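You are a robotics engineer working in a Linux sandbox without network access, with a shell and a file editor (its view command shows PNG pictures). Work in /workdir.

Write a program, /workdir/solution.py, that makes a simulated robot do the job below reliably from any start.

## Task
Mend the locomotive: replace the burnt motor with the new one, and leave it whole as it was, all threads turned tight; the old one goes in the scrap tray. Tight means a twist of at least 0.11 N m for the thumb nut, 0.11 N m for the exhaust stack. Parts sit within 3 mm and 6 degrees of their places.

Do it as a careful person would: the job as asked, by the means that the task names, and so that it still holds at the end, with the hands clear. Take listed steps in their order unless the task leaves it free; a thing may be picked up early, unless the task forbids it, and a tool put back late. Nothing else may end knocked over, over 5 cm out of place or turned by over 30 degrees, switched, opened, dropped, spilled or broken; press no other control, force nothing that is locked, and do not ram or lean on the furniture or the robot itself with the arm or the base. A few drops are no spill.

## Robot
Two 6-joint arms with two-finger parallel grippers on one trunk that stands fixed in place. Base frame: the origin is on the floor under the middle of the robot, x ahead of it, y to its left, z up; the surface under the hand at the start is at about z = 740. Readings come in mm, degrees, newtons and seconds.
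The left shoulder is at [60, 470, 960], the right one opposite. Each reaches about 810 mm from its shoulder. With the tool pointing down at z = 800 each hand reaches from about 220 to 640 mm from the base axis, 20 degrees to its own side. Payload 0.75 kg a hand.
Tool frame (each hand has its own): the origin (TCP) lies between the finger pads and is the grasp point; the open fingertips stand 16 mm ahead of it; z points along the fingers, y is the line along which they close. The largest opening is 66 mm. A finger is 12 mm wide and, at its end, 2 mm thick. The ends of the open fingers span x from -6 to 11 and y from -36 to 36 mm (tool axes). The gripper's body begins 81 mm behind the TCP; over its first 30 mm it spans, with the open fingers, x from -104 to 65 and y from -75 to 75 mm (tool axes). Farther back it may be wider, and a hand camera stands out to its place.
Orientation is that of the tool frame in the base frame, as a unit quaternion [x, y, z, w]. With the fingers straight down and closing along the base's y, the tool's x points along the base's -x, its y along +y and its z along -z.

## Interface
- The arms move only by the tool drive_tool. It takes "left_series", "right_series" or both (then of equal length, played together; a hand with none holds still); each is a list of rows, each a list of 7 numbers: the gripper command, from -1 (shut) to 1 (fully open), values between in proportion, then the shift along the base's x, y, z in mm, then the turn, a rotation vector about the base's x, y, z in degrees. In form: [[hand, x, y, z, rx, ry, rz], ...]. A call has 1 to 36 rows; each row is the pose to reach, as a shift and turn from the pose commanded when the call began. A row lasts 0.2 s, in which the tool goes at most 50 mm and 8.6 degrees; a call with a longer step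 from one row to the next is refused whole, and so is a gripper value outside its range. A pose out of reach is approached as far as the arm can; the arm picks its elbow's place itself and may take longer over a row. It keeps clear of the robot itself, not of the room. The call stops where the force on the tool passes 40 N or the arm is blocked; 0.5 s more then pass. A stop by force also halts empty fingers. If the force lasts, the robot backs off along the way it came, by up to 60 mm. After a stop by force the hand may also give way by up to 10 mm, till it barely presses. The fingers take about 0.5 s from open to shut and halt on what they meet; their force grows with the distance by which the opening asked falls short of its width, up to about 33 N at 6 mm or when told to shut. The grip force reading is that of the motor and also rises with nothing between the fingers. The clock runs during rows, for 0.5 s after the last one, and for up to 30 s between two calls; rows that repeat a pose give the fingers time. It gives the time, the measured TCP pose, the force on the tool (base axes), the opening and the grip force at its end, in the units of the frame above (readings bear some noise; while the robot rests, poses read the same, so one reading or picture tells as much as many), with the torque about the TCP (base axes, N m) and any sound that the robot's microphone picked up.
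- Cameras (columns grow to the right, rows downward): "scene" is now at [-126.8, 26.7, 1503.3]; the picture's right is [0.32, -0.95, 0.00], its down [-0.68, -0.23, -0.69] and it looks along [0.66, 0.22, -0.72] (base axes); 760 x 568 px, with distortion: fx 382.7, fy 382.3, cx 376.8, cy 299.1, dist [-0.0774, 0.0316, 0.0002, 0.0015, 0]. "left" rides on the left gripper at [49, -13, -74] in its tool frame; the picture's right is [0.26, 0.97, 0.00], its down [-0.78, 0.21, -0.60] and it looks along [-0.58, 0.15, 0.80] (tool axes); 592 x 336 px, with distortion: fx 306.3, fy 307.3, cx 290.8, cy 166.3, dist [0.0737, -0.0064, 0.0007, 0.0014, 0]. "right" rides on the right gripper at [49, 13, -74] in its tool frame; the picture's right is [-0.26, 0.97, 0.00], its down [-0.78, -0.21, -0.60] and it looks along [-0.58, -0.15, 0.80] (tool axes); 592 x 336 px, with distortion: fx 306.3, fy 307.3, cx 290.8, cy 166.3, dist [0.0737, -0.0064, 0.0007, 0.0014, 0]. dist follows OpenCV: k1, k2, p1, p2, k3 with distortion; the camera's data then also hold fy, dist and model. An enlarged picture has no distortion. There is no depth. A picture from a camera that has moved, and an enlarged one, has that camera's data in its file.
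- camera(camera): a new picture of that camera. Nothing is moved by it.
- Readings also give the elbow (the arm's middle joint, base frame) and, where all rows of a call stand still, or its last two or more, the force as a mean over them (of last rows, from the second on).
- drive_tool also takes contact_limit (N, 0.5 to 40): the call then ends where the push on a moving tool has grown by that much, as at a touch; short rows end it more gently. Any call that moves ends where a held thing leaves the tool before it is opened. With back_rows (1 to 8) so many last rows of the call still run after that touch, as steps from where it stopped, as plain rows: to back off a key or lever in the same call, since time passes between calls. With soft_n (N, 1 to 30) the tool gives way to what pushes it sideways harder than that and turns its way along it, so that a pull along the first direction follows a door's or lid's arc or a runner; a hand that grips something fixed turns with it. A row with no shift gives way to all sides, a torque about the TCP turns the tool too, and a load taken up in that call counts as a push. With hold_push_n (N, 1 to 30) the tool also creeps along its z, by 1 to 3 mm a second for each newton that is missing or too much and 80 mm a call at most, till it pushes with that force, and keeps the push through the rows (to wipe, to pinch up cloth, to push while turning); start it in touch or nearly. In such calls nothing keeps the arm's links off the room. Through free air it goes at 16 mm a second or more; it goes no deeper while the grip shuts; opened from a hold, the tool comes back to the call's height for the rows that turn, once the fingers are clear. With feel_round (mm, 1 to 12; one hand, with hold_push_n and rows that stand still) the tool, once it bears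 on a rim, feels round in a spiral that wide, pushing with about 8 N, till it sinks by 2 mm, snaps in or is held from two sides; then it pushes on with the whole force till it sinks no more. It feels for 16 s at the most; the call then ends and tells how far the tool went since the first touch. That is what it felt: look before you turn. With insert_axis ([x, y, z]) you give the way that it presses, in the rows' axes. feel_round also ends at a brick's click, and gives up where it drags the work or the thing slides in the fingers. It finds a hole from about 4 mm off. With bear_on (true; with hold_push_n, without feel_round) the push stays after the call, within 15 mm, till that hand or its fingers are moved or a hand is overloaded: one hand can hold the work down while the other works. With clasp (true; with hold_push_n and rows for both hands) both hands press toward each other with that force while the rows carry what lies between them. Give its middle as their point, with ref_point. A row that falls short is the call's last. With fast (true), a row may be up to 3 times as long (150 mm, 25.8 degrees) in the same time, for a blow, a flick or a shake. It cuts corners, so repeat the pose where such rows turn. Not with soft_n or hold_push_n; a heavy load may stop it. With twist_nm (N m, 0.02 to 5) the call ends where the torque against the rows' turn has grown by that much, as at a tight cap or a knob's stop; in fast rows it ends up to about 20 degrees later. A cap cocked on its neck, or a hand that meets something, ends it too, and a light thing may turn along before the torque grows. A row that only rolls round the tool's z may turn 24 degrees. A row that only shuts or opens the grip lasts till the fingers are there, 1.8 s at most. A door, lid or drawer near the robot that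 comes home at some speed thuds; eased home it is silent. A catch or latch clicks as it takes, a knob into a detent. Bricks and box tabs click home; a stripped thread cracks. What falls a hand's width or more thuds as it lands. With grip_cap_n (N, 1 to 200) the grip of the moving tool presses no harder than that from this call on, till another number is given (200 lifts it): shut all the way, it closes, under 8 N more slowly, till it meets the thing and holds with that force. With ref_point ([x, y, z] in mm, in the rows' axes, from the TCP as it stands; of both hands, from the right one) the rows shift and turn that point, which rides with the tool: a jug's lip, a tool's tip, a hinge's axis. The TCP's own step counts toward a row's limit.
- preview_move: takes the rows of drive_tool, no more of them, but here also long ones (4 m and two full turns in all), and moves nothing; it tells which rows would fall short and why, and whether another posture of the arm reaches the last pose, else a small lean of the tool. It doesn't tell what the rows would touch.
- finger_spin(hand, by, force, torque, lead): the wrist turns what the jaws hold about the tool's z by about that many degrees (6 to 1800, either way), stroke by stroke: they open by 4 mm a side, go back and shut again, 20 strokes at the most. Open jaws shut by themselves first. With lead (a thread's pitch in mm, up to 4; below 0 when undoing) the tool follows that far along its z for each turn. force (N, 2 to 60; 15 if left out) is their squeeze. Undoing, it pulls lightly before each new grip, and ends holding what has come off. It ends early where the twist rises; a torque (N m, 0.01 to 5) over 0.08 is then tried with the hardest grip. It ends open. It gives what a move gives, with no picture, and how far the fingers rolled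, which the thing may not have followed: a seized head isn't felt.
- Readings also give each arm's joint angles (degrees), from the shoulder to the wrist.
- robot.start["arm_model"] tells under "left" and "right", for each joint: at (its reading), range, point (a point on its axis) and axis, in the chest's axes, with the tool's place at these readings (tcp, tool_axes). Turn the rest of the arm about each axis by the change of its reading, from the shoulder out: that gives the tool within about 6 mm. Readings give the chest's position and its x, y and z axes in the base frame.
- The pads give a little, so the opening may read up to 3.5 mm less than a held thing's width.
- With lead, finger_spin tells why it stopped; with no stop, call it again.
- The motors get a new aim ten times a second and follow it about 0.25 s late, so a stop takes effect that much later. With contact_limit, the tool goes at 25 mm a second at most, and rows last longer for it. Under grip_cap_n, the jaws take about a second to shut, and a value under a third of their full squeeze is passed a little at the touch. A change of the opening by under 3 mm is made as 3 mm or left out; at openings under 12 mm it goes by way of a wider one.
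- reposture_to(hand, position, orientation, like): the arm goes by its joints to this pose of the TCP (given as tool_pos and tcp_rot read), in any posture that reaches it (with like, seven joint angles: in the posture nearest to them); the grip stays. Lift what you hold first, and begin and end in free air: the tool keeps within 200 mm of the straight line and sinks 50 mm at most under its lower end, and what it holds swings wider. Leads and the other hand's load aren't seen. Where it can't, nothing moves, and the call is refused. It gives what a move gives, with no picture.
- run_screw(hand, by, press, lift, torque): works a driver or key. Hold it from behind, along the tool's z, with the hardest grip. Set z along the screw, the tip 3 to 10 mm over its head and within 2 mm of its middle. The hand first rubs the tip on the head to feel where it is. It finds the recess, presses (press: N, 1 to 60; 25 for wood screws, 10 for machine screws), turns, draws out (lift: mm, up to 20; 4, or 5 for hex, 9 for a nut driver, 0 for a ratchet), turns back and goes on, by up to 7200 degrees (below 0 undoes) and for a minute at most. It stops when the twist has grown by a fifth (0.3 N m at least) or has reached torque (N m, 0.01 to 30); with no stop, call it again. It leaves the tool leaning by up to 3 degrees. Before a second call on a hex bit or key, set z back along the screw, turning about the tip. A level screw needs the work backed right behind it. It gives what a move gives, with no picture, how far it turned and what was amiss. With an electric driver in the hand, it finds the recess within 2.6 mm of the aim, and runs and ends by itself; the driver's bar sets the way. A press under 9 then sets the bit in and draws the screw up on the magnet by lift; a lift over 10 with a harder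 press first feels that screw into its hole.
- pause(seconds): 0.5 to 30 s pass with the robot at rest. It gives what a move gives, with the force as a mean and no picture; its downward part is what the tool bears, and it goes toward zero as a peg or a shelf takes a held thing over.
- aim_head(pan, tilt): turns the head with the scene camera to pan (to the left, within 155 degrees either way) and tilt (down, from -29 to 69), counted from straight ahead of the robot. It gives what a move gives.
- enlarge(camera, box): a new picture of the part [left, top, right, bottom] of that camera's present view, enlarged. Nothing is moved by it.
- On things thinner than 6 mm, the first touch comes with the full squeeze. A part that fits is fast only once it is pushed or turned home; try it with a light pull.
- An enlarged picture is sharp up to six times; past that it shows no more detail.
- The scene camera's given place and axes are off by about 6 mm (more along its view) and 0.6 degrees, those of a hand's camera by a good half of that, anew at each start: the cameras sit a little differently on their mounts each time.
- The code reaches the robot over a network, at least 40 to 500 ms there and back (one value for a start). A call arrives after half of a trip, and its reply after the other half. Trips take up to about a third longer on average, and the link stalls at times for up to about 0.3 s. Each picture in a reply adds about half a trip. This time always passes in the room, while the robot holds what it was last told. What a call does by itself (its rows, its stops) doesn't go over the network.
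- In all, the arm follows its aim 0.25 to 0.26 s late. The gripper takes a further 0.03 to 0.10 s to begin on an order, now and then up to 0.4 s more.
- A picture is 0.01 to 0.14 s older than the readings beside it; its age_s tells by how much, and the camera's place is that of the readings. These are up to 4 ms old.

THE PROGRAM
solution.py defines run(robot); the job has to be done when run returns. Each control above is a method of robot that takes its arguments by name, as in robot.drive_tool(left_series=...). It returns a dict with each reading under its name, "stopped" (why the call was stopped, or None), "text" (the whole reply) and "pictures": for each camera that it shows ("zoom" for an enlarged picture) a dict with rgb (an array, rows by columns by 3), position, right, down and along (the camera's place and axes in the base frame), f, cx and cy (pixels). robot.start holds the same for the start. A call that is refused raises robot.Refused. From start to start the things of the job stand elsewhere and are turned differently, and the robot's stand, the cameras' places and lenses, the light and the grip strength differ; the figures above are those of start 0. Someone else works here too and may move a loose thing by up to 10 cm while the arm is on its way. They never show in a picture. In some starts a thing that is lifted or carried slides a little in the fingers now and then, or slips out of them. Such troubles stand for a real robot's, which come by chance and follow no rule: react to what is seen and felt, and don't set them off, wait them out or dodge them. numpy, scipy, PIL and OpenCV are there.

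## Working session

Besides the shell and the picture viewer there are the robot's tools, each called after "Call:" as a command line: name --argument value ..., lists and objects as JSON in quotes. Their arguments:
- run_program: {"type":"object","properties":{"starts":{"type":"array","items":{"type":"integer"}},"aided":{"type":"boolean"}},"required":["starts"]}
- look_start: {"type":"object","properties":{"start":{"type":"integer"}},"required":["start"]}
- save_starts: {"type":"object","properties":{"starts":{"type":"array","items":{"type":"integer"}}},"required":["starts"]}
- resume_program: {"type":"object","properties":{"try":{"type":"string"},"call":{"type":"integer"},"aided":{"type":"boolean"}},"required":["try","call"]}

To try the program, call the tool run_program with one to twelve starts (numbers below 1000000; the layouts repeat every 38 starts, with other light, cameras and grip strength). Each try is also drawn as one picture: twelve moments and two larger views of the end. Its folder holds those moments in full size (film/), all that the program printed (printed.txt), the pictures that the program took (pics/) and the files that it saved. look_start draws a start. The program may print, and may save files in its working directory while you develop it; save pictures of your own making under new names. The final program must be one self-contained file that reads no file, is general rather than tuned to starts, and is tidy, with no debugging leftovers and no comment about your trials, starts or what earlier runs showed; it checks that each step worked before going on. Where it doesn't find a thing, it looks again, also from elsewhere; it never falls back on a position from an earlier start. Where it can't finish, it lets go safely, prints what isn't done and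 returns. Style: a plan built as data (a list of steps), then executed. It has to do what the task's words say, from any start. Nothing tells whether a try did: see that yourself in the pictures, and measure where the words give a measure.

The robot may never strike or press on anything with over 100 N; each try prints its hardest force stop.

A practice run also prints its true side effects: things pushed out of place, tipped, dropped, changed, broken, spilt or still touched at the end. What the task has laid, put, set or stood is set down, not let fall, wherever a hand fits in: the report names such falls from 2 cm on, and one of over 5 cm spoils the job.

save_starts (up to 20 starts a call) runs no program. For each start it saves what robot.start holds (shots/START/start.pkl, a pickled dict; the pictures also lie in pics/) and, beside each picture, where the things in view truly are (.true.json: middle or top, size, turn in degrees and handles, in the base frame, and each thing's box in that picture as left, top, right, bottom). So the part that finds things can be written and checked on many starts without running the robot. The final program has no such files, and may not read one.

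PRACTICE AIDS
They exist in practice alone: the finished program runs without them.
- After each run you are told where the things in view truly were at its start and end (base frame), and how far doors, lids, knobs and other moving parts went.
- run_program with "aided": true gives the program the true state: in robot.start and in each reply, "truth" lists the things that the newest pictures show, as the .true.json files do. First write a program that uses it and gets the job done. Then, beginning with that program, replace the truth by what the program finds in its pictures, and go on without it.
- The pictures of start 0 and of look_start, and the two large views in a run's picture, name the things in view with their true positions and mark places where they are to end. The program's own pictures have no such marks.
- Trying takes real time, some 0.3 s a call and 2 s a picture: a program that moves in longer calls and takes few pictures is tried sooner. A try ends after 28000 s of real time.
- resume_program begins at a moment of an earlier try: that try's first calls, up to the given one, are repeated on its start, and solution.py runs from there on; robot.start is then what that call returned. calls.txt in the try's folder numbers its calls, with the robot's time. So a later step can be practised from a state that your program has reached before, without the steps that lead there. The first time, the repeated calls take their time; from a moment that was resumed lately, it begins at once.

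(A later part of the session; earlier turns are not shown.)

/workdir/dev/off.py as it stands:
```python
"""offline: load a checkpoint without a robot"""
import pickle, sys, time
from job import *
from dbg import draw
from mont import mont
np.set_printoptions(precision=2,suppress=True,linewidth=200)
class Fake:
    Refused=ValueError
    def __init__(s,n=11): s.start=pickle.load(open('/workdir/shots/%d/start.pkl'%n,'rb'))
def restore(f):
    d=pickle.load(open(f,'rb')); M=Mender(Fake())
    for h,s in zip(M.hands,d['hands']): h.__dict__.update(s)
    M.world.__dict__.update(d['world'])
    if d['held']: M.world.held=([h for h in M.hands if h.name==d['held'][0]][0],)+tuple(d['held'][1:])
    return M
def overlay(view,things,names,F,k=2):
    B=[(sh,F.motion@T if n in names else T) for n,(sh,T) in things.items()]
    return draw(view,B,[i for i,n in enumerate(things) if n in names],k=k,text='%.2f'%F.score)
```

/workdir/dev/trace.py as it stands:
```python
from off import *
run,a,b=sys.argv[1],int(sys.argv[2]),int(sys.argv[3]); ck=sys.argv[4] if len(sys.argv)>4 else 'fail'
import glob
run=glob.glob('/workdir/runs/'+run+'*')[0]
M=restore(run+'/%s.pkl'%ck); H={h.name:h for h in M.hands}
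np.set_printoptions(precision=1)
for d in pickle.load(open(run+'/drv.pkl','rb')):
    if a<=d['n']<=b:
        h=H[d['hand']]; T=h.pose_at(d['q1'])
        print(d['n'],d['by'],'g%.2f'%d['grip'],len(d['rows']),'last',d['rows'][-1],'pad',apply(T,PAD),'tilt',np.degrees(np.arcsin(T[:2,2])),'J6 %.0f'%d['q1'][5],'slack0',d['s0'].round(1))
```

```bash
cd /workdir/dev; python trace.py 037_start3 169 292 | cut -c1-150
```

```text
169 steer g-0.03 3 last [ 4.3 -6.3 -4.7  0.   0.   0. ] pad [ -0.7  18.4 860.9] tilt [5.2 5.3] J6 150 slack0 [ 0.3  0.9 -0.5  0.  -0.1  0.3]
170 steer g-0.03 2 last [-0.4 -1.2 -5.   0.   0.   0. ] pad [ -0.9  16.1 852.4] tilt [4.9 5. ] J6 150 slack0 [-0.3  0.1 -0.4  0.1  0.1 -0.3]
171 steer g-0.03 3 last [-5.5  5.  -3.   0.   0.   0. ] pad [ -1.6  15.9 848.1] tilt [4.8 5. ] J6 150 slack0 [-0.3 -0.9 -0.3  0.1 -0.1 -0.3]
172 steer g-0.03 2 last [-0.6  0.4 -4.1  0.   0.   0. ] pad [ -2.5  15.8 844.1] tilt [4.8 4.9] J6 150 slack0 [ 0.3 -0.8 -0.5 -0.1 -0.1  0.3]
173 steer g-0.03 2 last [ 1.   1.2 -7.   0.   0.   0. ] pad [ -1.   17.3 843.1] tilt [5.2 5.3] J6 150 slack0 [ 0.3 -0.7 -0.5 -0.1 -0.1  0.3]
174 steer g-0.03 2 last [ 1.   0.4 -5.1  0.   0.   0. ] pad [ -0.7  18.1 842.5] tilt [5.3 5.4] J6 150 slack0 [ 0.3  0.2 -0.5 -0.   0.1  0.3]
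175 g g-1.00 1 last [0. 0. 0. 0. 0. 0.] pad [ -0.3  18.1 842.7] tilt [5.3 5.4] J6 150 slack0 [ 0.2  0.9 -0.5 -0.  -0.1  0.3]
176 sweep g-1.00 16 last [  -3.1    4.9   13.4   11.7   10.  -100.7] pad [ -1.8  17.5 843.1] tilt [5.3 4.8] J6 -107 slack0 [ 0.2  0.9 -0.5  0.  -0.1  
177 g g-0.03 1 last [0. 0. 0. 0. 0. 0.] pad [ -2.2  18.1 843.2] tilt [5.3 5.1] J6 -107 slack0 [ 0.2 -0.9  0.5  0.  -0.1 -0.3]
178 sweep g-0.03 17 last [  2.1  -5.  -16.8 -11.2  -8.5 101.4] pad [  0.8  19.3 843.7] tilt [4.6 5.2] J6 149 slack0 [ 0.2 -0.9  0.5 -0.1  0.1 -0.3]
179 steer g-0.03 2 last [ 2.6 -2.7  4.1  0.   0.   0. ] pad [ -1.3  17.4 842. ] tilt [4.  4.6] J6 149 slack0 [ 0.3  0.9  0.5  0.1 -0.1  0.3]
180 steer g-0.03 2 last [ 3.9 -0.3  6.1  0.   0.   0. ] pad [  0.7  19.2 849.3] tilt [4.  4.7] J6 149 slack0 [-0.1  0.9  0.1  0.1 -0.1 -0.1]
181 steer g-0.03 1 last [-0.5 -0.8  0.7  0.   0.   0. ] pad [  0.7  19.1 849.3] tilt [4.1 4.7] J6 149 slack0 [-0.3  0.9  0.3  0.1 -0.1 -0.3]
182 steer g-0.03 1 last [-0.3 -0.5 -0.4  0.   0.   0. ] pad [ -0.1  18.3 843.9] tilt [3.9 4.5] J6 149 slack0 [-0.3  0.3  0.5  0.1 -0.1 -0.3]
183 g g-1.00 1 last [0. 0. 0. 0. 0. 0.] pad [  0.5  17.9 844. ] tilt [3.9 4.6] J6 149 slack0 [-0.3  0.1  0.5  0.1  0.1 -0.3]
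184 sweep g-1.00 16 last [  -5.7    9.3   10.6    9.2    8.3 -101.2] pad [  0.1  17.2 843.9] tilt [3.  4.6] J6 20 slack0 [-0.2  0.2  0.3  0.   0.1 -0.
185 g g-0.03 1 last [0. 0. 0. 0. 0. 0.] pad [  0.2  17.2 847.6] tilt [3.2 4.6] J6 20 slack0 [ 0.3 -0.9  0.5 -0.1 -0.2 -0.3]
186 sweep g-0.03 12 last [  -6.7   -5.6  -22.4   10.8   10.9 -128.1] pad [ -0.8  19.2 839.5] tilt [5.8 6.3] J6 149 slack0 [ 0.2 -0.9  0.5 -0.  -0.1 -0
187 steer g-0.03 4 last [ 7.  -3.7 10.8  0.   0.   0. ] pad [ -0.6  19.6 840.2] tilt [5.4 6. ] J6 149 slack0 [ 0.3  0.9  0.5 -0.1 -0.1  0.3]
188 steer g-0.03 3 last [ 0.8 -0.8  8.3  0.   0.   0. ] pad [ -2.6  16.9 841.2] tilt [4.5 5.2] J6 149 slack0 [-0.3  0.9 -0.5 -0.1  0.1 -0.3]
189 steer g-0.03 2 last [1.6 0.7 3.7 0.  0.  0. ] pad [ -0.2  17.6 846.9] tilt [4.7 5.3] J6 149 slack0 [-0.3  0.9 -0.5 -0.1 -0.1 -0.3]
190 steer g-0.03 2 last [-4.4  4.9 -1.8  0.   0.   0. ] pad [  0.5  18.5 845.2] tilt [4.7 5.3] J6 149 slack0 [-0.3  0.9 -0.5 -0.1 -0.1 -0.3]
191 g g-1.00 1 last [0. 0. 0. 0. 0. 0.] pad [  0.7  18.6 845.2] tilt [4.6 5.2] J6 149 slack0 [ 0.3  0.9  0.3 -0.1 -0.1  0.3]
192 sweep g-1.00 16 last [  -0.7    4.6   18.6   10.5    8.6 -101. ] pad [ -0.7  17.9 847.1] tilt [4.8 3.9] J6 -107 slack0 [ 0.3  0.9  0.5 -0.1 -0.1  
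193 g g-0.03 1 last [0. 0. 0. 0. 0. 0.] pad [ -0.2  18.5 851. ] tilt [5. 4.] J6 -108 slack0 [ 0.  -0.9  0.5  0.  -0.2 -0.3]
194 sweep g-0.03 17 last [ -1.9  -4.6 -25.  -10.2  -8.  101. ] pad [ -1.5  18.9 840.7] tilt [4.3 5. ] J6 149 slack0 [-0.  -0.9  0.5  0.1 -0.1 -0.3]
195 steer g-0.03 4 last [ 7.6 -4.2  9.1  0.   0.   0. ] pad [ -0.   19.1 847. ] tilt [4.2 5. ] J6 149 slack0 [ 0.3  0.9  0.5  0.2 -0.1  0.3]
196 steer g-0.03 1 last [-0.6 -1.6  2.1  0.   0.   0. ] pad [  0.4  18.8 846.9] tilt [4.2 5. ] J6 149 slack0 [-0.3  0.9 -0.5  0.1  0.1 -0.3]
197 steer g-0.03 1 last [-0.1 -0.4  0.3  0.   0.   0. ] pad [  0.5  18.7 846.8] tilt [4.2 5. ] J6 149 slack0 [-0.3  0.   0.5  0.1 -0.1 -0.3]
198 steer g-0.03 1 last [-1.3  0.7  0.3  0.   0.   0. ] pad [ -0.2  17.9 844.8] tilt [4.  4.8] J6 149 slack0 [-0.3 -0.2  0.5  0.1 -0.1 -0.3]
199 g g-1.00 1 last [0. 0. 0. 0. 0. 0.] pad [  0.   17.7 844.4] tilt [3.9 5. ] J6 149 slack0 [-0.2 -0.3  0.5  0.1 -0.1 -0.2]
200 sweep g-1.00 16 last [  -7.1   10.3    5.8    9.4    9.5 -100.9] pad [ -3.5  18.4 845.3] tilt [3.8 4.6] J6 -108 slack0 [-0.3 -0.3  0.3 -0.1  0.1 -
201 g g-0.03 1 last [0. 0. 0. 0. 0. 0.] pad [ -3.8  18.9 845.2] tilt [3.7 4.8] J6 -108 slack0 [ 0.1 -0.9  0.5 -0.1 -0.1 -0.3]
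202 sweep g-0.03 17 last [  2.4  -5.9 -19.2  -9.8  -9.4 101.1] pad [  1.   18.5 842.2] tilt [5.  5.3] J6 149 slack0 [ 0.2 -0.9  0.5 -0.1 -0.1 -0.3]
203 steer g-0.03 1 last [-0.2  0.5  2.7  0.   0.   0. ] pad [ -0.7  18.3 841. ] tilt [4.6 5. ] J6 149 slack0 [ 0.3  0.9  0.5  0.  -0.1  0.3]
204 steer g-0.03 3 last [ 6.1 -3.2  7.9  0.   0.   0. ] pad [ -0.3  18.6 847.8] tilt [4.4 4.7] J6 149 slack0 [ 0.3  0.9  0.2  0.  -0.1  0.3]
205 steer g-0.03 1 last [ 0.7 -0.1 -2.3  0.   0.   0. ] pad [  1.2  19.9 845.3] tilt [4.4 4.8] J6 149 slack0 [-0.3  0.9 -0.5  0.1 -0.1 -0.3]
206 steer g-0.03 3 last [-0.7 -1.2  8.2  0.   0.   0. ] pad [ -0.3  17.6 845. ] tilt [3.9 4.2] J6 149 slack0 [-0.3  0.9  0.5  0.1 -0.1 -0.3]
207 g g-1.00 1 last [0. 0. 0. 0. 0. 0.] pad [ -0.3  17.5 846.8] tilt [3.8 4.1] J6 149 slack0 [-0.3 -0.   0.5  0.1 -0.1 -0.3]
208 sweep g-1.00 16 last [  -6.8   10.1    6.6    9.     8.1 -101.1] pad [ -0.5  17.6 846.8] tilt [3.4 4.4] J6 -2 slack0 [-0.3 -0.3  0.5  0.1 -0.1 -0.
209 g g-0.03 1 last [0. 0. 0. 0. 0. 0.] pad [ -0.9  17.3 849.6] tilt [3.4 4.3] J6 -2 slack0 [ 0.3 -0.9  0.5 -0.  -0.2 -0.3]
210 sweep g-0.03 13 last [  -0.5  -10.9  -24.4   13.4   12.8 -151.3] pad [  0.4  17.9 839.7] tilt [6.1 7.3] J6 149 slack0 [ 0.3 -0.9  0.5  0.  -0.1 -0
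211 steer g-0.03 3 last [-1.   4.5 10.7  0.   0.   0. ] pad [  0.2  18.  840.1] tilt [5.7 6.7] J6 149 slack0 [ 0.   0.9  0.5 -0.1 -0.1  0.3]
212 steer g-0.03 2 last [-0.1  0.5  7.2  0.   0.   0. ] pad [ -1.3  16.6 840.9] tilt [5.1 6.1] J6 149 slack0 [ 0.3  0.9 -0.5 -0.   0.1  0.3]
213 steer g-0.03 2 last [1.1 1.7 4.2 0.  0.  0. ] pad [ -0.2  17.9 844.5] tilt [5.  5.9] J6 149 slack0 [ 0.3  0.9 -0.5 -0.   0.1  0.3]
214 g g-1.00 1 last [0. 0. 0. 0. 0. 0.] pad [ -0.1  18.  844.5] tilt [4.9 5.9] J6 149 slack0 [ 0.3  0.9  0.1  0.  -0.1  0.3]
215 sweep g-1.00 16 last [  -0.5    6.4   18.8   10.9    9.8 -100.9] pad [ -1.2  19.1 846.5] tilt [4.8 4.3] J6 -107 slack0 [ 0.3  0.9  0.5  0.1 -0.1  
216 g g-0.03 1 last [0. 0. 0. 0. 0. 0.] pad [ -0.1  20.4 855. ] tilt [5.4 4.9] J6 -107 slack0 [ 0.1 -0.9  0.5  0.1 -0.2 -0.3]
217 sweep g-0.03 17 last [ -1.5  -6.7 -28.9 -11.3  -8.5 101.4] pad [ -0.6  18.8 840.5] tilt [5.3 5.4] J6 149 slack0 [ 0.1 -0.9  0.5  0.1 -0.1 -0.3]
218 steer g-0.03 4 last [ 6.7 -3.6  9.6  0.   0.   0. ] pad [ -1.4  17.9 843.2] tilt [4.7 4.8] J6 149 slack0 [ 0.3  0.9  0.5  0.1 -0.1  0.3]
219 steer g-0.03 1 last [1.4 0.3 1.8 0.  0.  0. ] pad [  0.   18.2 844.8] tilt [4.6 4.8] J6 149 slack0 [-0.3  0.9 -0.5  0.1  0.1 -0.3]
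220 g g-1.00 1 last [0. 0. 0. 0. 0. 0.] pad [  0.5  18.  845.2] tilt [4.6 4.7] J6 149 slack0 [-0.3  0.9 -0.5  0.1 -0.1 -0.3]
221 sweep g-1.00 16 last [  -6.1    9.1   17.2   10.3    8.1 -101.1] pad [ -2.2  18.2 846.3] tilt [4.3 3.4] J6 -107 slack0 [-0.3  0.9  0.2  0.1 -0.1 -
222 g g-0.03 1 last [0. 0. 0. 0. 0. 0.] pad [ -2.2  18.8 846.4] tilt [4.3 3.6] J6 -108 slack0 [ 0.1 -0.9  0.5  0.1 -0.2 -0.3]
223 sweep g-0.03 17 last [  0.7  -5.6 -19.4  -9.2  -8.1 101. ] pad [  1.3  17.7 866.4] tilt [5.5 4.2] J6 -14 slack0 [ 0.1 -0.8  0.5  0.1 -0.1 -0.3]
224 steer g-0.03 2 last [-2.7 -1.2 -6.3  0.   0.   0. ] pad [ -1.6  14.6 844.9] tilt [4.7 3.4] J6 -14 slack0 [ 0.3  0.9  0.5  0.2 -0.2  0.3]
225 steer g-0.03 4 last [  1.9   3.9 -13.3   0.    0.    0. ] pad [  1.   17.4 846.2] tilt [5.3 4.1] J6 -14 slack0 [ 0.3 -0.9  0.5  0.1 -0.1  0.3]
226 steer g-0.03 1 last [-0.8  1.  -1.1  0.   0.   0. ] pad [  2.1  18.5 845.8] tilt [5.5 4.2] J6 -14 slack0 [ 0.3  0.9 -0.5  0.1  0.1  0.3]
227 steer g-0.03 1 last [-1.4  0.4  0.5  0.   0.   0. ] pad [  2.2  18.7 845.8] tilt [5.5 4.3] J6 -14 slack0 [ 0.3  0.9  0.5  0.  -0.1  0.3]
228 steer g-0.03 3 last [-2.7 -0.9 11.5  0.   0.   0. ] pad [ -0.9  15.6 843.2] tilt [4.8 3.5] J6 -13 slack0 [ 0.3  0.4  0.5  0.  -0.1  0.3]
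229 steer g-0.03 3 last [  1.2   2.9 -11.4   0.    0.    0. ] pad [  0.9  18.9 845.9] tilt [5.4 4.2] J6 -13 slack0 [ 0.3 -0.9  0.5  0.1  0.1  0.3]
230 g g-1.00 1 last [0. 0. 0. 0. 0. 0.] pad [  1.6  19.2 846.1] tilt [5.7 4.4] J6 -13 slack0 [ 0.3  0.9 -0.5  0.  -0.   0.3]
231 g g-0.03 1 last [0. 0. 0. 0. 0. 0.] pad [  1.4  18.8 842.6] tilt [5.5 4.3] J6 -13 slack0 [ 0.3  0.9 -0.5  0.1  0.1  0.3]
232 move g-0.03 5 last [-4.4 -4.8 65.9  1.2 -1.1  0. ] pad [ -3.3  14.9 894.2] tilt [5.6 4.6] J6 -13 slack0 [ 0.3  0.9 -0.5  0.   0.1  0.3]
233 move g-0.03 4 last [-36.9 -39.7 127.6  -0.1   0.    0.3] pad [ -38.4  -20.2 1029.2] tilt [5.8 4.7] J6 -13 slack0 [ 0.3 -0.8 -0.5 -0.   0.1  0.2]
234 move g-0.03 13 last [-111.  -435.2    2.5   -2.     9.4  -62.6] pad [-152.1 -452.1 1049.7] tilt [-0.2 -0.5] J6 -3 slack0 [ 0.2 -0.8 -0.5 -0.   0.1
238 g g-0.03 1 last [0. 0. 0. 0. 0. 0.] pad [-152.7 -452.8 1049.3] tilt [-0.2 -0.5] J6 -3 slack0 [-0.3 -0.5  0.5 -0.1  0.1 -0.3]
239 move g-0.03 15 last [ 117.6  436.9  -21.4   10.3   -0.6 -101.3] pad [ -30.8  -16.4 1021.6] tilt [5.6 5.5] J6 149 slack0 [-0.3 -0.5  0.4 -0.1  0.1 
240 move g-0.03 5 last [  32.7   37.4 -148.6    0.2   -0.2    0.2] pad [ -0.7  18.  873.9] tilt [5.8 5.5] J6 150 slack0 [ 0.3  0.8 -0.5 -0.2  0.1  0.3
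242 steer g-0.03 3 last [ 4.4 -6.3 -7.2  0.   0.   0. ] pad [  1.   20.  867.3] tilt [6.3 6. ] J6 150 slack0 [ 0.3  0.9 -0.5 -0.1 -0.1  0.3]
243 steer g-0.03 1 last [-0.3 -1.3  2.1  0.   0.   0. ] pad [  0.4  18.3 863.6] tilt [5.9 5.7] J6 150 slack0 [-0.3  0.1  0.5  0.  -0.1 -0.3]
244 steer g-0.03 3 last [-4.9  4.3 -6.1  0.   0.   0. ] pad [  1.   18.8 861.5] tilt [6.1 5.9] J6 150 slack0 [-0.3 -0.4  0.5  0.  -0.1 -0.3]
245 steer g-0.03 5 last [ -0.8  -0.4 -16.    0.    0.    0. ] pad [ -0.5  17.5 843.8] tilt [6.  5.8] J6 150 slack0 [ 0.3 -0.4  0.5 -0.  -0.1  0.3]
246 g g-1.00 1 last [0. 0. 0. 0. 0. 0.] pad [ -0.2  17.2 843.6] tilt [6.1 5.7] J6 150 slack0 [ 0.3 -0.9  0.5 -0.1 -0.1  0.3]
247 sweep g-1.00 15 last [  -2.7    6.5    0.6   14.1   12.4 -108.4] pad [ -1.4  18.6 842.6] tilt [6.3 6.9] J6 -99 slack0 [ 0.3 -0.9  0.5  0.1 -0.1  0
248 g g-0.03 1 last [0. 0. 0. 0. 0. 0.] pad [ -1.8  19.1 843.9] tilt [6.2 7. ] J6 -99 slack0 [ 0.3 -0.9  0.5 -0.1 -0.1 -0.3]
249 sweep g-0.03 17 last [  5.7 -11.4 -17.4 -14.5 -11.1 108.3] pad [  3.8  14.9 842.4] tilt [6.4 5.5] J6 150 slack0 [ 0.3 -0.9  0.5 -0.1 -0.1 -0.3]
250 steer g-0.03 3 last [-5.8  6.   1.8  0.   0.   0. ] pad [  3.6  14.8 842.5] tilt [6.4 5.4] J6 150 slack0 [-0.   0.9  0.5  0.1 -0.1  0.2]
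251 steer g-0.03 3 last [-1.7  4.9  6.3  0.   0.   0. ] pad [  3.6  15.5 842.7] tilt [6.1 4.7] J6 151 slack0 [0.3 0.9 0.2 0.1 0.1 0.3]
252 steer g-0.03 2 last [-1.8  4.   6.   0.   0.   0. ] pad [ -4.3  23.  841. ] tilt [5.6 4.3] J6 151 slack0 [0.3 0.9 0.2 0.1 0.1 0.3]
253 g g-0.03 1 last [0. 0. 0. 0. 0. 0.] pad [ -4.3  23.  841.2] tilt [5.6 4.3] J6 151 slack0 [-0.3  0.9 -0.5  0.1  0.1  0.3]
254 move g-0.03 5 last [-0.8 -1.  50.1 -0.   0.   0.1] pad [ -7.2  26.3 890. ] tilt [5.7 4.7] J6 151 slack0 [-0.3  0.8 -0.4  0.1  0.   0.3]
255 move g-0.03 5 last [-34.1 -36.8 134.9  -0.    0.    0. ] pad [ -39.9   -7.8 1018.8] tilt [4.9 3.9] J6 151 slack0 [-0.3  0.9 -0.5  0.1  0.1 -0.1]
256 move g-0.03 15 last [-113.2 -439.7   29.3   -8.5    1.   101.5] pad [-157.7 -448.7 1063. ] tilt [-0.7  0.1] J6 -3 slack0 [-0.3  0.8 -0.5  0.   0.1
260 g g-0.03 1 last [0. 0. 0. 0. 0. 0.] pad [-158.6 -449.2 1062.7] tilt [-0.9  0.2] J6 -3 slack0 [-0.3 -0.5  0.5 -0.2  0.1 -0.3]
261 move g-0.03 15 last [ 119.6  429.9  -24.9    9.4   -0.5 -100.9] pad [ -35.7  -18.2 1032.3] tilt [5.8 5.6] J6 149 slack0 [-0.3 -0.5  0.4 -0.1  0.  
262 move g-0.03 5 last [  37.5   39.5 -159.1    0.3    0.2   -0.5] pad [  0.1  19.7 872.9] tilt [5.4 5.5] J6 150 slack0 [ 0.3  0.8 -0.5 -0.2  0.1  0.3
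264 steer g-0.03 2 last [ 3.6 -6.8 -0.3  0.   0.   0. ] pad [  1.5  17.  863.9] tilt [5.1 5.4] J6 150 slack0 [ 0.2  0.9 -0.5 -0.1 -0.1  0.3]
265 steer g-0.03 3 last [-6.4  5.7  2.3  0.   0.   0. ] pad [ -0.5  16.1 861. ] tilt [4.8 5. ] J6 150 slack0 [-0.3 -0.4  0.5 -0.1 -0.1 -0.3]
266 steer g-0.03 1 last [ 0.1  1.8 -3.   0.   0.   0. ] pad [ -0.3  18.1 864.2] tilt [5.1 5.3] J6 150 slack0 [ 0.3 -0.5 -0.2 -0.1  0.1  0.3]
267 steer g-0.03 2 last [ 1.7 -3.4 -5.2  0.   0.   0. ] pad [ -1.   17.8 855.6] tilt [5.  5.2] J6 150 slack0 [ 0.3  0.2 -0.5 -0.1  0.1  0.3]
268 steer g-0.03 3 last [ 1.8 -2.7 -8.4  0.   0.   0. ] pad [ -1.1  17.4 848.3] tilt [5.1 5.2] J6 150 slack0 [-0.1 -0.9 -0.2 -0.1  0.1 -0. ]
269 steer g-0.03 3 last [ 0.5  0.1 -8.5  0.   0.   0. ] pad [ -0.7  17.7 843.3] tilt [5.2 5.5] J6 150 slack0 [-0.3 -0.9  0.5 -0.  -0.1 -0.3]
270 g g-1.00 1 last [0. 0. 0. 0. 0. 0.] pad [  0.   17.6 843.5] tilt [5.3 5.6] J6 150 slack0 [-0.3 -0.4  0.5 -0.1 -0.1 -0.3]
271 sweep g-1.00 15 last [  -6.1   10.6    5.4   12.7   11.3 -108.4] pad [ -0.9  18.2 842.6] tilt [5.4 5.2] J6 -99 slack0 [-0.3 -0.4  0.4 -0.1  0.1 -0
272 g g-0.03 1 last [0. 0. 0. 0. 0. 0.] pad [ -1.2  19.1 843.2] tilt [5.4 5.5] J6 -99 slack0 [ 0.2 -0.9  0.5 -0.  -0.1 -0.3]
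273 sweep g-0.03 17 last [  4.7 -10.4 -16.8 -12.2 -10.3 108.8] pad [ -0.5  17.9 841.6] tilt [4.9 5.9] J6 149 slack0 [ 0.2 -0.9  0.5 -0.1  0.1  0.1]
274 steer g-0.03 3 last [ 3.8 -0.1  8.5  0.   0.   0. ] pad [  0.5  18.5 847. ] tilt [4.5 5.6] J6 149 slack0 [-0.1  0.9  0.5  0.1 -0.1  0.3]
275 steer g-0.03 1 last [-0.9  0.4  0.3  0.   0.   0. ] pad [  0.6  18.4 847. ] tilt [4.5 5.6] J6 149 slack0 [-0.3  0.9  0.5  0.1 -0.1  0. ]
276 steer g-0.03 1 last [-1.8  1.3  0.2  0.   0.   0. ] pad [  0.6  18.4 847. ] tilt [4.5 5.6] J6 149 slack0 [-0.2  0.7  0.5  0.1 -0.1  0.1]
277 steer g-0.03 1 last [-1.3  0.8  0.2  0.   0.   0. ] pad [  1.   18.3 845.9] tilt [4.6 5.6] J6 149 slack0 [ 0.   0.6  0.5  0.  -0.1  0.3]
278 steer g-0.03 2 last [-2.   0.8  4.1  0.   0.   0. ] pad [  0.1  17.4 844.6] tilt [4.4 5.4] J6 149 slack0 [ 0.2  0.4  0.5  0.1 -0.1  0.3]
279 g g-1.00 1 last [0. 0. 0. 0. 0. 0.] pad [ -1.3  16.3 844.9] tilt [4.2 4.9] J6 149 slack0 [ 0.3 -0.1  0.5  0.1  0.1  0.3]
280 sweep g-1.00 18 last [ -1.8   4.7   8.7   6.3   5.7 -65. ] pad [  0.7  18.2 845.3] tilt [3.2 4.9] J6 -4 slack0 [ 0.2 -0.1  0.5  0.1 -0.1  0.2]
281 steer g-1.00 1 last [ 0.8 -0.6  0.6  0.   0.   0. ] pad [  0.5  18.  845.4] tilt [3.2 4.8] J6 -4 slack0 [ 0.1 -0.9  0.5  0.  -0.2 -0.3]
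282 steer g-1.00 1 last [ 3.  -1.9  1.4  0.   0.   0. ] pad [  1.   18.4 845.4] tilt [3.4 4.9] J6 -5 slack0 [ 0.   0.3 -0.5  0.1  0.1 -0.3]
284 steer g-1.00 4 last [-1.5 -2.1 13.8  0.   0.   0. ] pad [ -0.5  16.8 851. ] tilt [3.1 4.7] J6 -5 slack0 [-0.3  0.9 -0.5  0.1  0.1 -0.3]
285 g g-0.03 1 last [0. 0. 0. 0. 0. 0.] pad [ -2.   15.2 848.6] tilt [2.7 4.2] J6 -5 slack0 [-0.3 -0.9  0.5  0.1 -0.1 -0.3]
286 sweep g-0.03 13 last [  -4.7   -6.1  -28.5   13.7   14.2 -153.1] pad [  0.6  17.9 842.6] tilt [5.7 6.2] J6 149 slack0 [-0.3 -0.9 -0.5  0.1  0.1 -0
287 steer g-0.03 2 last [-3.6  3.8  1.8  0.   0.   0. ] pad [ -0.8  18.  841.8] tilt [5.5 6. ] J6 150 slack0 [-0.1  0.9  0.5 -0.1 -0.1  0.3]
288 steer g-0.03 3 last [ 6.8 -2.5  6.4  0.   0.   0. ] pad [ -0.6  18.9 844.1] tilt [5.1 5.6] J6 150 slack0 [ 0.3  0.8  0.1 -0.1  0.1  0.3]
289 steer g-0.03 1 last [ 0.7 -0.7  2.   0.   0.   0. ] pad [ -0.1  19.4 845.3] tilt [5.1 5.6] J6 150 slack0 [-0.3  0.9 -0.5 -0.1  0.1 -0.3]
290 steer g-0.03 1 last [ 0.4 -0.9  2.9  0.   0.   0. ] pad [ -0.7  18.5 846.2] tilt [4.9 5.4] J6 150 slack0 [-0.3  0.9 -0.5 -0.1  0.1 -0.3]
291 g g-1.00 1 last [0. 0. 0. 0. 0. 0.] pad [ -0.5  18.6 846.5] tilt [4.8 5.6] J6 149 slack0 [-0.3  0.6 -0.4 -0.   0.1 -0.3]
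292 sweep g-1.00 18 last [ -4.6   5.1  12.2   7.4   6.3 -64.9] pad [  8.8  10.6 848.3] tilt [5.2 5.7] J6 32 slack0 [-0.2  0.8 -0.5 -0.1  0.1 -0.3]
```

```bash
cd /workdir && ls && wc -l dev/*.py
```

```text
dev
pics
runs
shots
solution.py
start0
   283 dev/arm.py
   241 dev/arm_old.py
   268 dev/arm_v1.py
    47 dev/ba.py
    22 dev/build.py
    16 dev/crop.py
    42 dev/dbg.py
    67 dev/ex.py
    40 dev/fing_ba.py
   101 dev/harness.py
    24 dev/in_ba.py
   541 dev/job.py
   410 dev/job_v1.py
    26 dev/kin.py
    38 dev/lib0.py
    29 dev/loco_ba.py
    48 dev/model.py
    29 dev/model2.py
    13 dev/mont.py
    18 dev/off.py
   140 dev/parts.py
     7 dev/shots.py
    17 dev/t_find.py
    31 dev/t_plan.py
    10 dev/trace.py
   312 dev/vis.py
   310 dev/world.py
   231 dev/world_v1.py
  3361 total
```

```bash
cd /workdir && cat dev/arm.py
```

```text
from vis import *


# ---------------------------------------------------------------- arms

JOINTS = [0, 1, 3, 4, 5, 6]
CREEP = np.array([0.04, 0.04, 0.12, 0.4, 0.45, 0.04])      # share of its play that a joint makes up in one call
ERROR_SPREAD = np.array([0.7, 0.7, 0.7, 2.0, 1.6, 3.5, 8.0, 8.0, 4.0])
OPEN_GAP = 66.0
MISHAPS = ("force on the tool", "left the tool", "blocked")
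PAD = np.array([3.5, 0.0, 10.0])                            # the point of the tool between the middles of the pads


class Trouble(Exception):
    """A step did not go as it should."""


def downward(yaw=0.0, lean=(0, 0, 0)):
    """The tool pointing down, turned by yaw about the vertical and then leant by a rotation vector."""
    return rot(lean) @ rot((0, 0, yaw)) @ np.diag([-1.0, 1.0, -1.0])


def raised(T, height):
    return pose((0, 0, height)) @ T


class Chain:
    """The joints of one arm, from the robot's own model."""

    def __init__(self, start, name):
        model = start["arm_model"][name]
        chest = pose(start["chest position"], np.array(start["chest axes"]).T)
        self.zero = np.array(model["at"])[JOINTS]
        self.limits = np.array(model["range"])[JOINTS].T
        self.points = apply(chest, np.array(model["point"])[JOINTS])
        axes = np.array(model["axis"])[JOINTS] @ chest[:3, :3].T
        self.axes = axes / np.linalg.norm(axes, axis=1, keepdims=True)
        self.tool = chest @ pose(model["tcp"], Rotation.from_matrix(np.array(model["tool_axes"]).T).as_matrix())
        self.wrist = apply(inv(self.tool), self.points[4])
        self.length = np.linalg.norm(self.points[2] - self.points[1]) + np.linalg.norm(self.points[4] - self.points[2])

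    def forward(self, q):
        """The tool's pose, and its shift and turn for one degree of each joint."""
        T, axes, points = np.eye(4), [], []
        for axis, point, angle in zip(self.axes, self.points, q - self.zero):
            axes.append(T[:3, :3] @ axis)
            points.append(apply(T, point))
            T = T @ twist(np.r_[0, 0, 0, axis * angle], point)
        T = T @ self.tool
        axes = np.array(axes)
        return T, np.vstack([np.radians(np.cross(axes, T[:3, 3] - points)).T, axes.T])

    def stretch(self, T):
        """How far the wrist is from the shoulder with the tool at T."""
        return np.linalg.norm(apply(T, self.wrist) - self.points[1])

    def within_reach(self, T):
        """T, drawn toward the shoulder as far as the arm's length asks."""
        arm = apply(T, self.wrist) - self.points[1]
        return pose(arm * min(0, (self.length - 1.5) / np.linalg.norm(arm) - 1)) @ T

    def inverse(self, T, q):
        """The joint angles near q for this pose."""
        if self.stretch(T) < self.length - 0.2:
            for _ in range(40):
                now, J = self.forward(q)
                step = np.linalg.solve(J.T @ J + 1e-3 * np.eye(6), J.T @ offset(now, T))
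                q = q + step * min(1, 12 / (np.abs(step).max() + 1e-9))
                q[2] = max(q[2], 14.0)
                if np.abs(step).max() < 2e-3:
                    return q
        raise Trouble("a pose is out of reach")


class Hand:
    """One arm. Its poses are true poses in the work frame; what its camera sees of the work keeps them true."""

    def __init__(self, robot, name):
        self.robot, self.name = robot, name
        self.side = 1 if name == "left" else -1
        self.chain = Chain(robot.start, name)
        self.frame = np.eye(4)              # the work frame in the base frame
        axes = np.array([[0.2555, 0.9668, 0.0005], [-0.7757, 0.205, -0.5968], [-0.577, 0.1524, 0.8024]])
        axes *= np.outer((self.side, 1, 1), (1, self.side, 1))
        self.stated_mount = self.mount = pose((49, -13 * self.side, -74.2), Rotation.from_matrix(axes.T).as_matrix())
        self.error = np.zeros(9)            # joint offsets, then a shift
        self.doubt = np.diag(ERROR_SPREAD ** 2)
        self.slack = np.zeros(6)            # where each command lies within its joint's play
        self.grip = 1.0
        self.stopped = self.last_view = None
        self.q = np.array(robot.start[name + "_joint angles"])[JOINTS]
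        self.read(robot.start)

    def read(self, reply):
        reading = pose(reply[self.name + "_tool_pos"], Rotation.from_quat(reply[self.name + "_tcp_rot"]).as_matrix())
        q = np.array(reply[self.name + "_joint angles"])[JOINTS]
        T, J = self.chain.forward(q)
        weighted = J.T * [4, 4, 4, 1, 1, 1]
        q = q + np.linalg.solve(weighted @ J + np.eye(6), weighted @ offset(T, reading))
        travel = min(np.linalg.norm((q - self.q)[:5]) + 0.2 * abs(q[5] - self.q[5]), 40)
        self.doubt = self.doubt + np.diag(np.r_[[0.001] * 6, [0.03] * 3] * travel)
        self.q = self.last_read = q
        self.gap = reply[self.name + "_finger_gap"]
        self.torque = -reading[:3, 2] @ reply[self.name + "_moment"]          # against a roll that tightens

    def view(self):
        """A picture of the hand's camera."""
        view = self.last_view = View(self.robot.camera(camera=self.name)["pictures"][self.name])
        self.q = self.chain.inverse(view.pose @ inv(self.stated_mount), self.q)
        view.pose = self.pose @ self.mount
        return view

    def pose_at(self, q):
        return inv(self.frame) @ pose(self.error[6:]) @ self.chain.forward(q + self.error[:6])[0]

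    @property
    def pose(self):
        return self.pose_at(self.q)

    @property
    def holds(self):
        return self.grip == -1 and self.gap > 8

    @property
    def shoulder(self):
        return apply(inv(self.frame), self.chain.points[1] + self.error[6:])

    def stretch(self, T):
        return np.linalg.norm(apply(T, self.chain.wrist) - self.shoulder)

    def joints_for(self, T):
        """The joint readings for a pose, drawn in to the arm's reach."""
        T = self.chain.within_reach(pose(-self.error[6:]) @ self.frame @ T)
        q = self.chain.inverse(T, self.q + self.error[:6]) - self.error[:6]
        q[5] = (q[5] + 180) % 360 - 180
        if (q < self.chain.limits[0] + 2).any() or (q > self.chain.limits[1] - 2).any():
            raise Trouble("a pose is past a joint's limit")
        return q

    def sensitivity(self):
        """How the tool's shift and turn depend on the errors."""
        return np.kron(np.eye(2), self.frame[:3, :3].T) @ np.c_[self.chain.forward(self.q + self.error[:6])[1], np.eye(6)[:, :3]]

    def pose_doubt(self):
        """The covariance of the tool's shift and turn."""
        H = self.sensitivity()
        return H @ self.doubt @ H.T

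    def learn(self, T, info):
        """Take in that the tool is seen at T; info weighs the shift and turn about the TCP."""
        noise = np.linalg.inv(info + 1e-4 * np.eye(6)) + np.diag([0.1] * 3 + [0.05] * 3) ** 2
        H = self.sensitivity()
        gain = self.doubt @ H.T @ np.linalg.inv(H @ self.doubt @ H.T + noise)
        goal = twist(H @ gain @ offset(self.pose, T), self.pose[:3, 3]) @ self.pose
        for aim in (T, goal):
            self.error += gain @ offset(self.pose, aim)
        self.doubt = self.doubt - gain @ H @ self.doubt

    def friction(self, q):
        """For each joint: its command less its reading without friction, and how far friction holds it back (degrees)."""
        reach = 0.306 * math.sin(math.radians(q[1] + 11.2)) + 0.3 * math.sin(math.radians(q[1] + q[2]))
        return np.array([0, -0.15 - 2.05 * reach, -0.55, 0, 0, 0]), np.array([0.33, 0.2 + 1.2 * reach, 0.55, 0.2, 0.24, 0.32])

    def drive(self, rows, slack, **options):
        """Run the rows, and note where the commands now lie in their play; slack is where they would if no joint had moved."""
        before = self.last_read
        reply = self.robot.drive_tool(**{self.name + "_series": [[self.grip, *map(float, row)] for row in rows]}, **options)
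        self.read(reply)
        went = self.q - before
        sag, play = self.friction(self.q)
        edge = play * (1 - CREEP)
        sliding = (np.abs(went) > CREEP * play + 0.1) & (went * (slack - went) > -0.1 * np.abs(went))
        self.slack = np.where(sliding, np.sign(went) * edge, np.clip(slack - went, -edge, edge))
        why = reply["stopped"] or ""
        if "now the measured" in why:
            self.slack = np.clip(-sag, -edge, edge)
        if any(mishap in why for mishap in MISHAPS):
            raise Trouble(why)
        if self.grip == -1 and not self.holds:
            raise Trouble("the fingers hold nothing")
        return reply

    def follow(self, path, **options):
        """Drive along joint readings; each joint that is to move gets its play on top. Returns how many of them one call took."""
        at, slack, run, rows, count = self.q, self.slack, np.zeros(6), [], 0
        origin = last = self.chain.forward(at + self.friction(at)[0] + slack)[0]
        for q in path:
            sag, play = self.friction(q)
            lead = np.where(np.abs(q - at) > 0.1, np.sign(q - at) * play * (1 - CREEP), np.clip(slack + q - at, -play, play))
            T = self.chain.forward(q + sag + lead)[0]
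            step = offset(last, T)
            parts = math.ceil(max(np.linalg.norm(step[:3]) / 49, np.linalg.norm(step[3:]) / (25.6 if options.get("fast") else 8.55), 1e-9))
            if len(rows) + parts > 36:
                break
            rows += [offset(origin, twist(step * (k + 1) / parts, last[:3, 3]) @ last) for k in range(parts)]
            run = np.where(run * (q - at) > 0, run, 0) + q - at         # how far each joint has gone since it turned round
            at, slack, last, count = q, lead, T, count + 1
        self.stopped = self.drive(rows, at - self.q + slack, **options)["stopped"]
        if not self.stopped:
            short = at - self.q
            self.slack = np.where((run - short) * np.sign(run) > 0.3, slack, 0.5 * (slack + np.clip(slack + short, -play, play)))
        return count

    def line(self, q, T, step=35.0, turn=7.0):
        """Joint readings along the straight way from q to T; the last joint turns the way round that its range allows."""
        goal = self.joints_for(T)
        start, end = (self.chain.forward(np.r_[joints[:5], 0])[0] for joints in (q, goal))
        way, first, roll = offset(start, end), q[5], goal[5] - q[5]
        swing = np.linalg.norm(way[3:] + (0, 0, self.side * roll))
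        count = math.ceil(max(np.linalg.norm(way[:3]) / step, swing / turn, abs(roll) / 12, 1e-9))
        q, path = np.r_[q[:5], 0], []
        for share in np.arange(1, count + 1) / count:
            q = self.chain.inverse(self.chain.within_reach(twist(way * share, start[:3, 3]) @ start), q)
            path.append(np.r_[q[:5], q[5] + first + share * roll])
        return path

    def move(self, T, step=35.0):
        """Go straight to T, by at most `step` in each row."""
        path = self.line(self.q, T, step)
        while path:
            path = path[self.follow(path):]

    def shift(self, way, step=4.0):
        """Shift the command (base axes) without turning it; friction is not made up for."""
        way = np.r_[way, 0, 0, 0]
        count = min(36, math.ceil(np.linalg.norm(way) / step + 1e-9))
        change = np.linalg.solve(self.chain.forward(self.q)[1], way)
        self.drive([way * (k + 1) / count for k in range(count)], self.slack + change)

    def steer(self, goal, point, depth=0.4):
        """One short shift that takes a point of the tool to the goal in spite of friction; depth weighs a miss in height.

        The arm takes turns only in coarse steps, so fine work is done with shifts alone.
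        """
        T, J = self.chain.forward(self.q)
        lever = J[:3] + np.radians(np.cross(J[3:].T, T[:3, :3] @ point)).T
        changes = np.linalg.inv(J)[:, :3]
        way = self.frame[:3, :3] @ (goal - apply(self.pose, point))
        play = self.friction(self.q)[1]
        grid = np.stack(np.meshgrid(*[np.linspace(-1, 1, 11)] * 3), -1).reshape(-1, 3)
        best = way
        for span in (1.8, 0.5, 0.12, 0.03):
            tried = best + grid * span * (0.5, 1, 1) @ np.linalg.inv(changes[:3]).T
            slack = self.slack + tried @ changes.T
            went = slack - (1 - CREEP) * np.clip(slack, -play, play)
            miss = (went @ lever.T - way) * (1, 1, depth)
            taken_up = slack - went - self.slack
            best = tried[np.argmin((miss ** 2).sum(1) + (taken_up[:, :3] ** 2) @ (0.15, 0.15, 0.3))]
        self.shift(best)

    def ease(self, goal, point, within=0.4, depth=0.25, tries=6):
        """Steer till a point of the tool is that near the goal."""
        for tried in range(tries):
            miss = apply(self.pose, point) - goal
            if np.linalg.norm(miss * (1, 1, depth)) < within:
                return
            if np.linalg.norm(miss * (1, 1, 0.3)) > (6 if tried else 12):
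                raise Trouble("the hand is held off its aim")
            self.steer(goal, point, depth)

    def plumb(self, goal, point, step=5.0):
        """Take a point of the tool straight up or down to the goal, or till it is held up."""
        height = apply(self.pose, point)[2] - goal[2]
        for rest in np.linspace(height, 0, math.ceil(abs(height) / step) + 1)[1:]:
            self.steer(goal + (0, 0, rest), point, 0.6)
            if apply(self.pose, point)[2] > goal[2] + rest + 4:
                return

    def press(self, force, seconds=2.0, **options):
        """Sink till the tool bears down with this force."""
        return self.drive([np.zeros(6)] * round(seconds / 0.2), self.slack, hold_push_n=force, insert_axis=[0, 0, -1], **options)

    def lower_till_touch(self):
        rows = [[self.grip, 0, 0, -5.0 * k, 0, 0, 0] for k in range(1, 37)]
        self.read(self.robot.drive_tool(**{self.name + "_series": rows}, contact_limit=10))

    def sweep(self, poses, **options):
        """Pass through these poses in fast rows."""
        self.follow([self.joints_for(T) for T in poses], fast=True, **options)

    def set_gap(self, gap):
        self.grip = float(np.clip(2 * gap / OPEN_GAP - 1, -1, 1))
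        self.drive([np.zeros(6)], self.slack)
```

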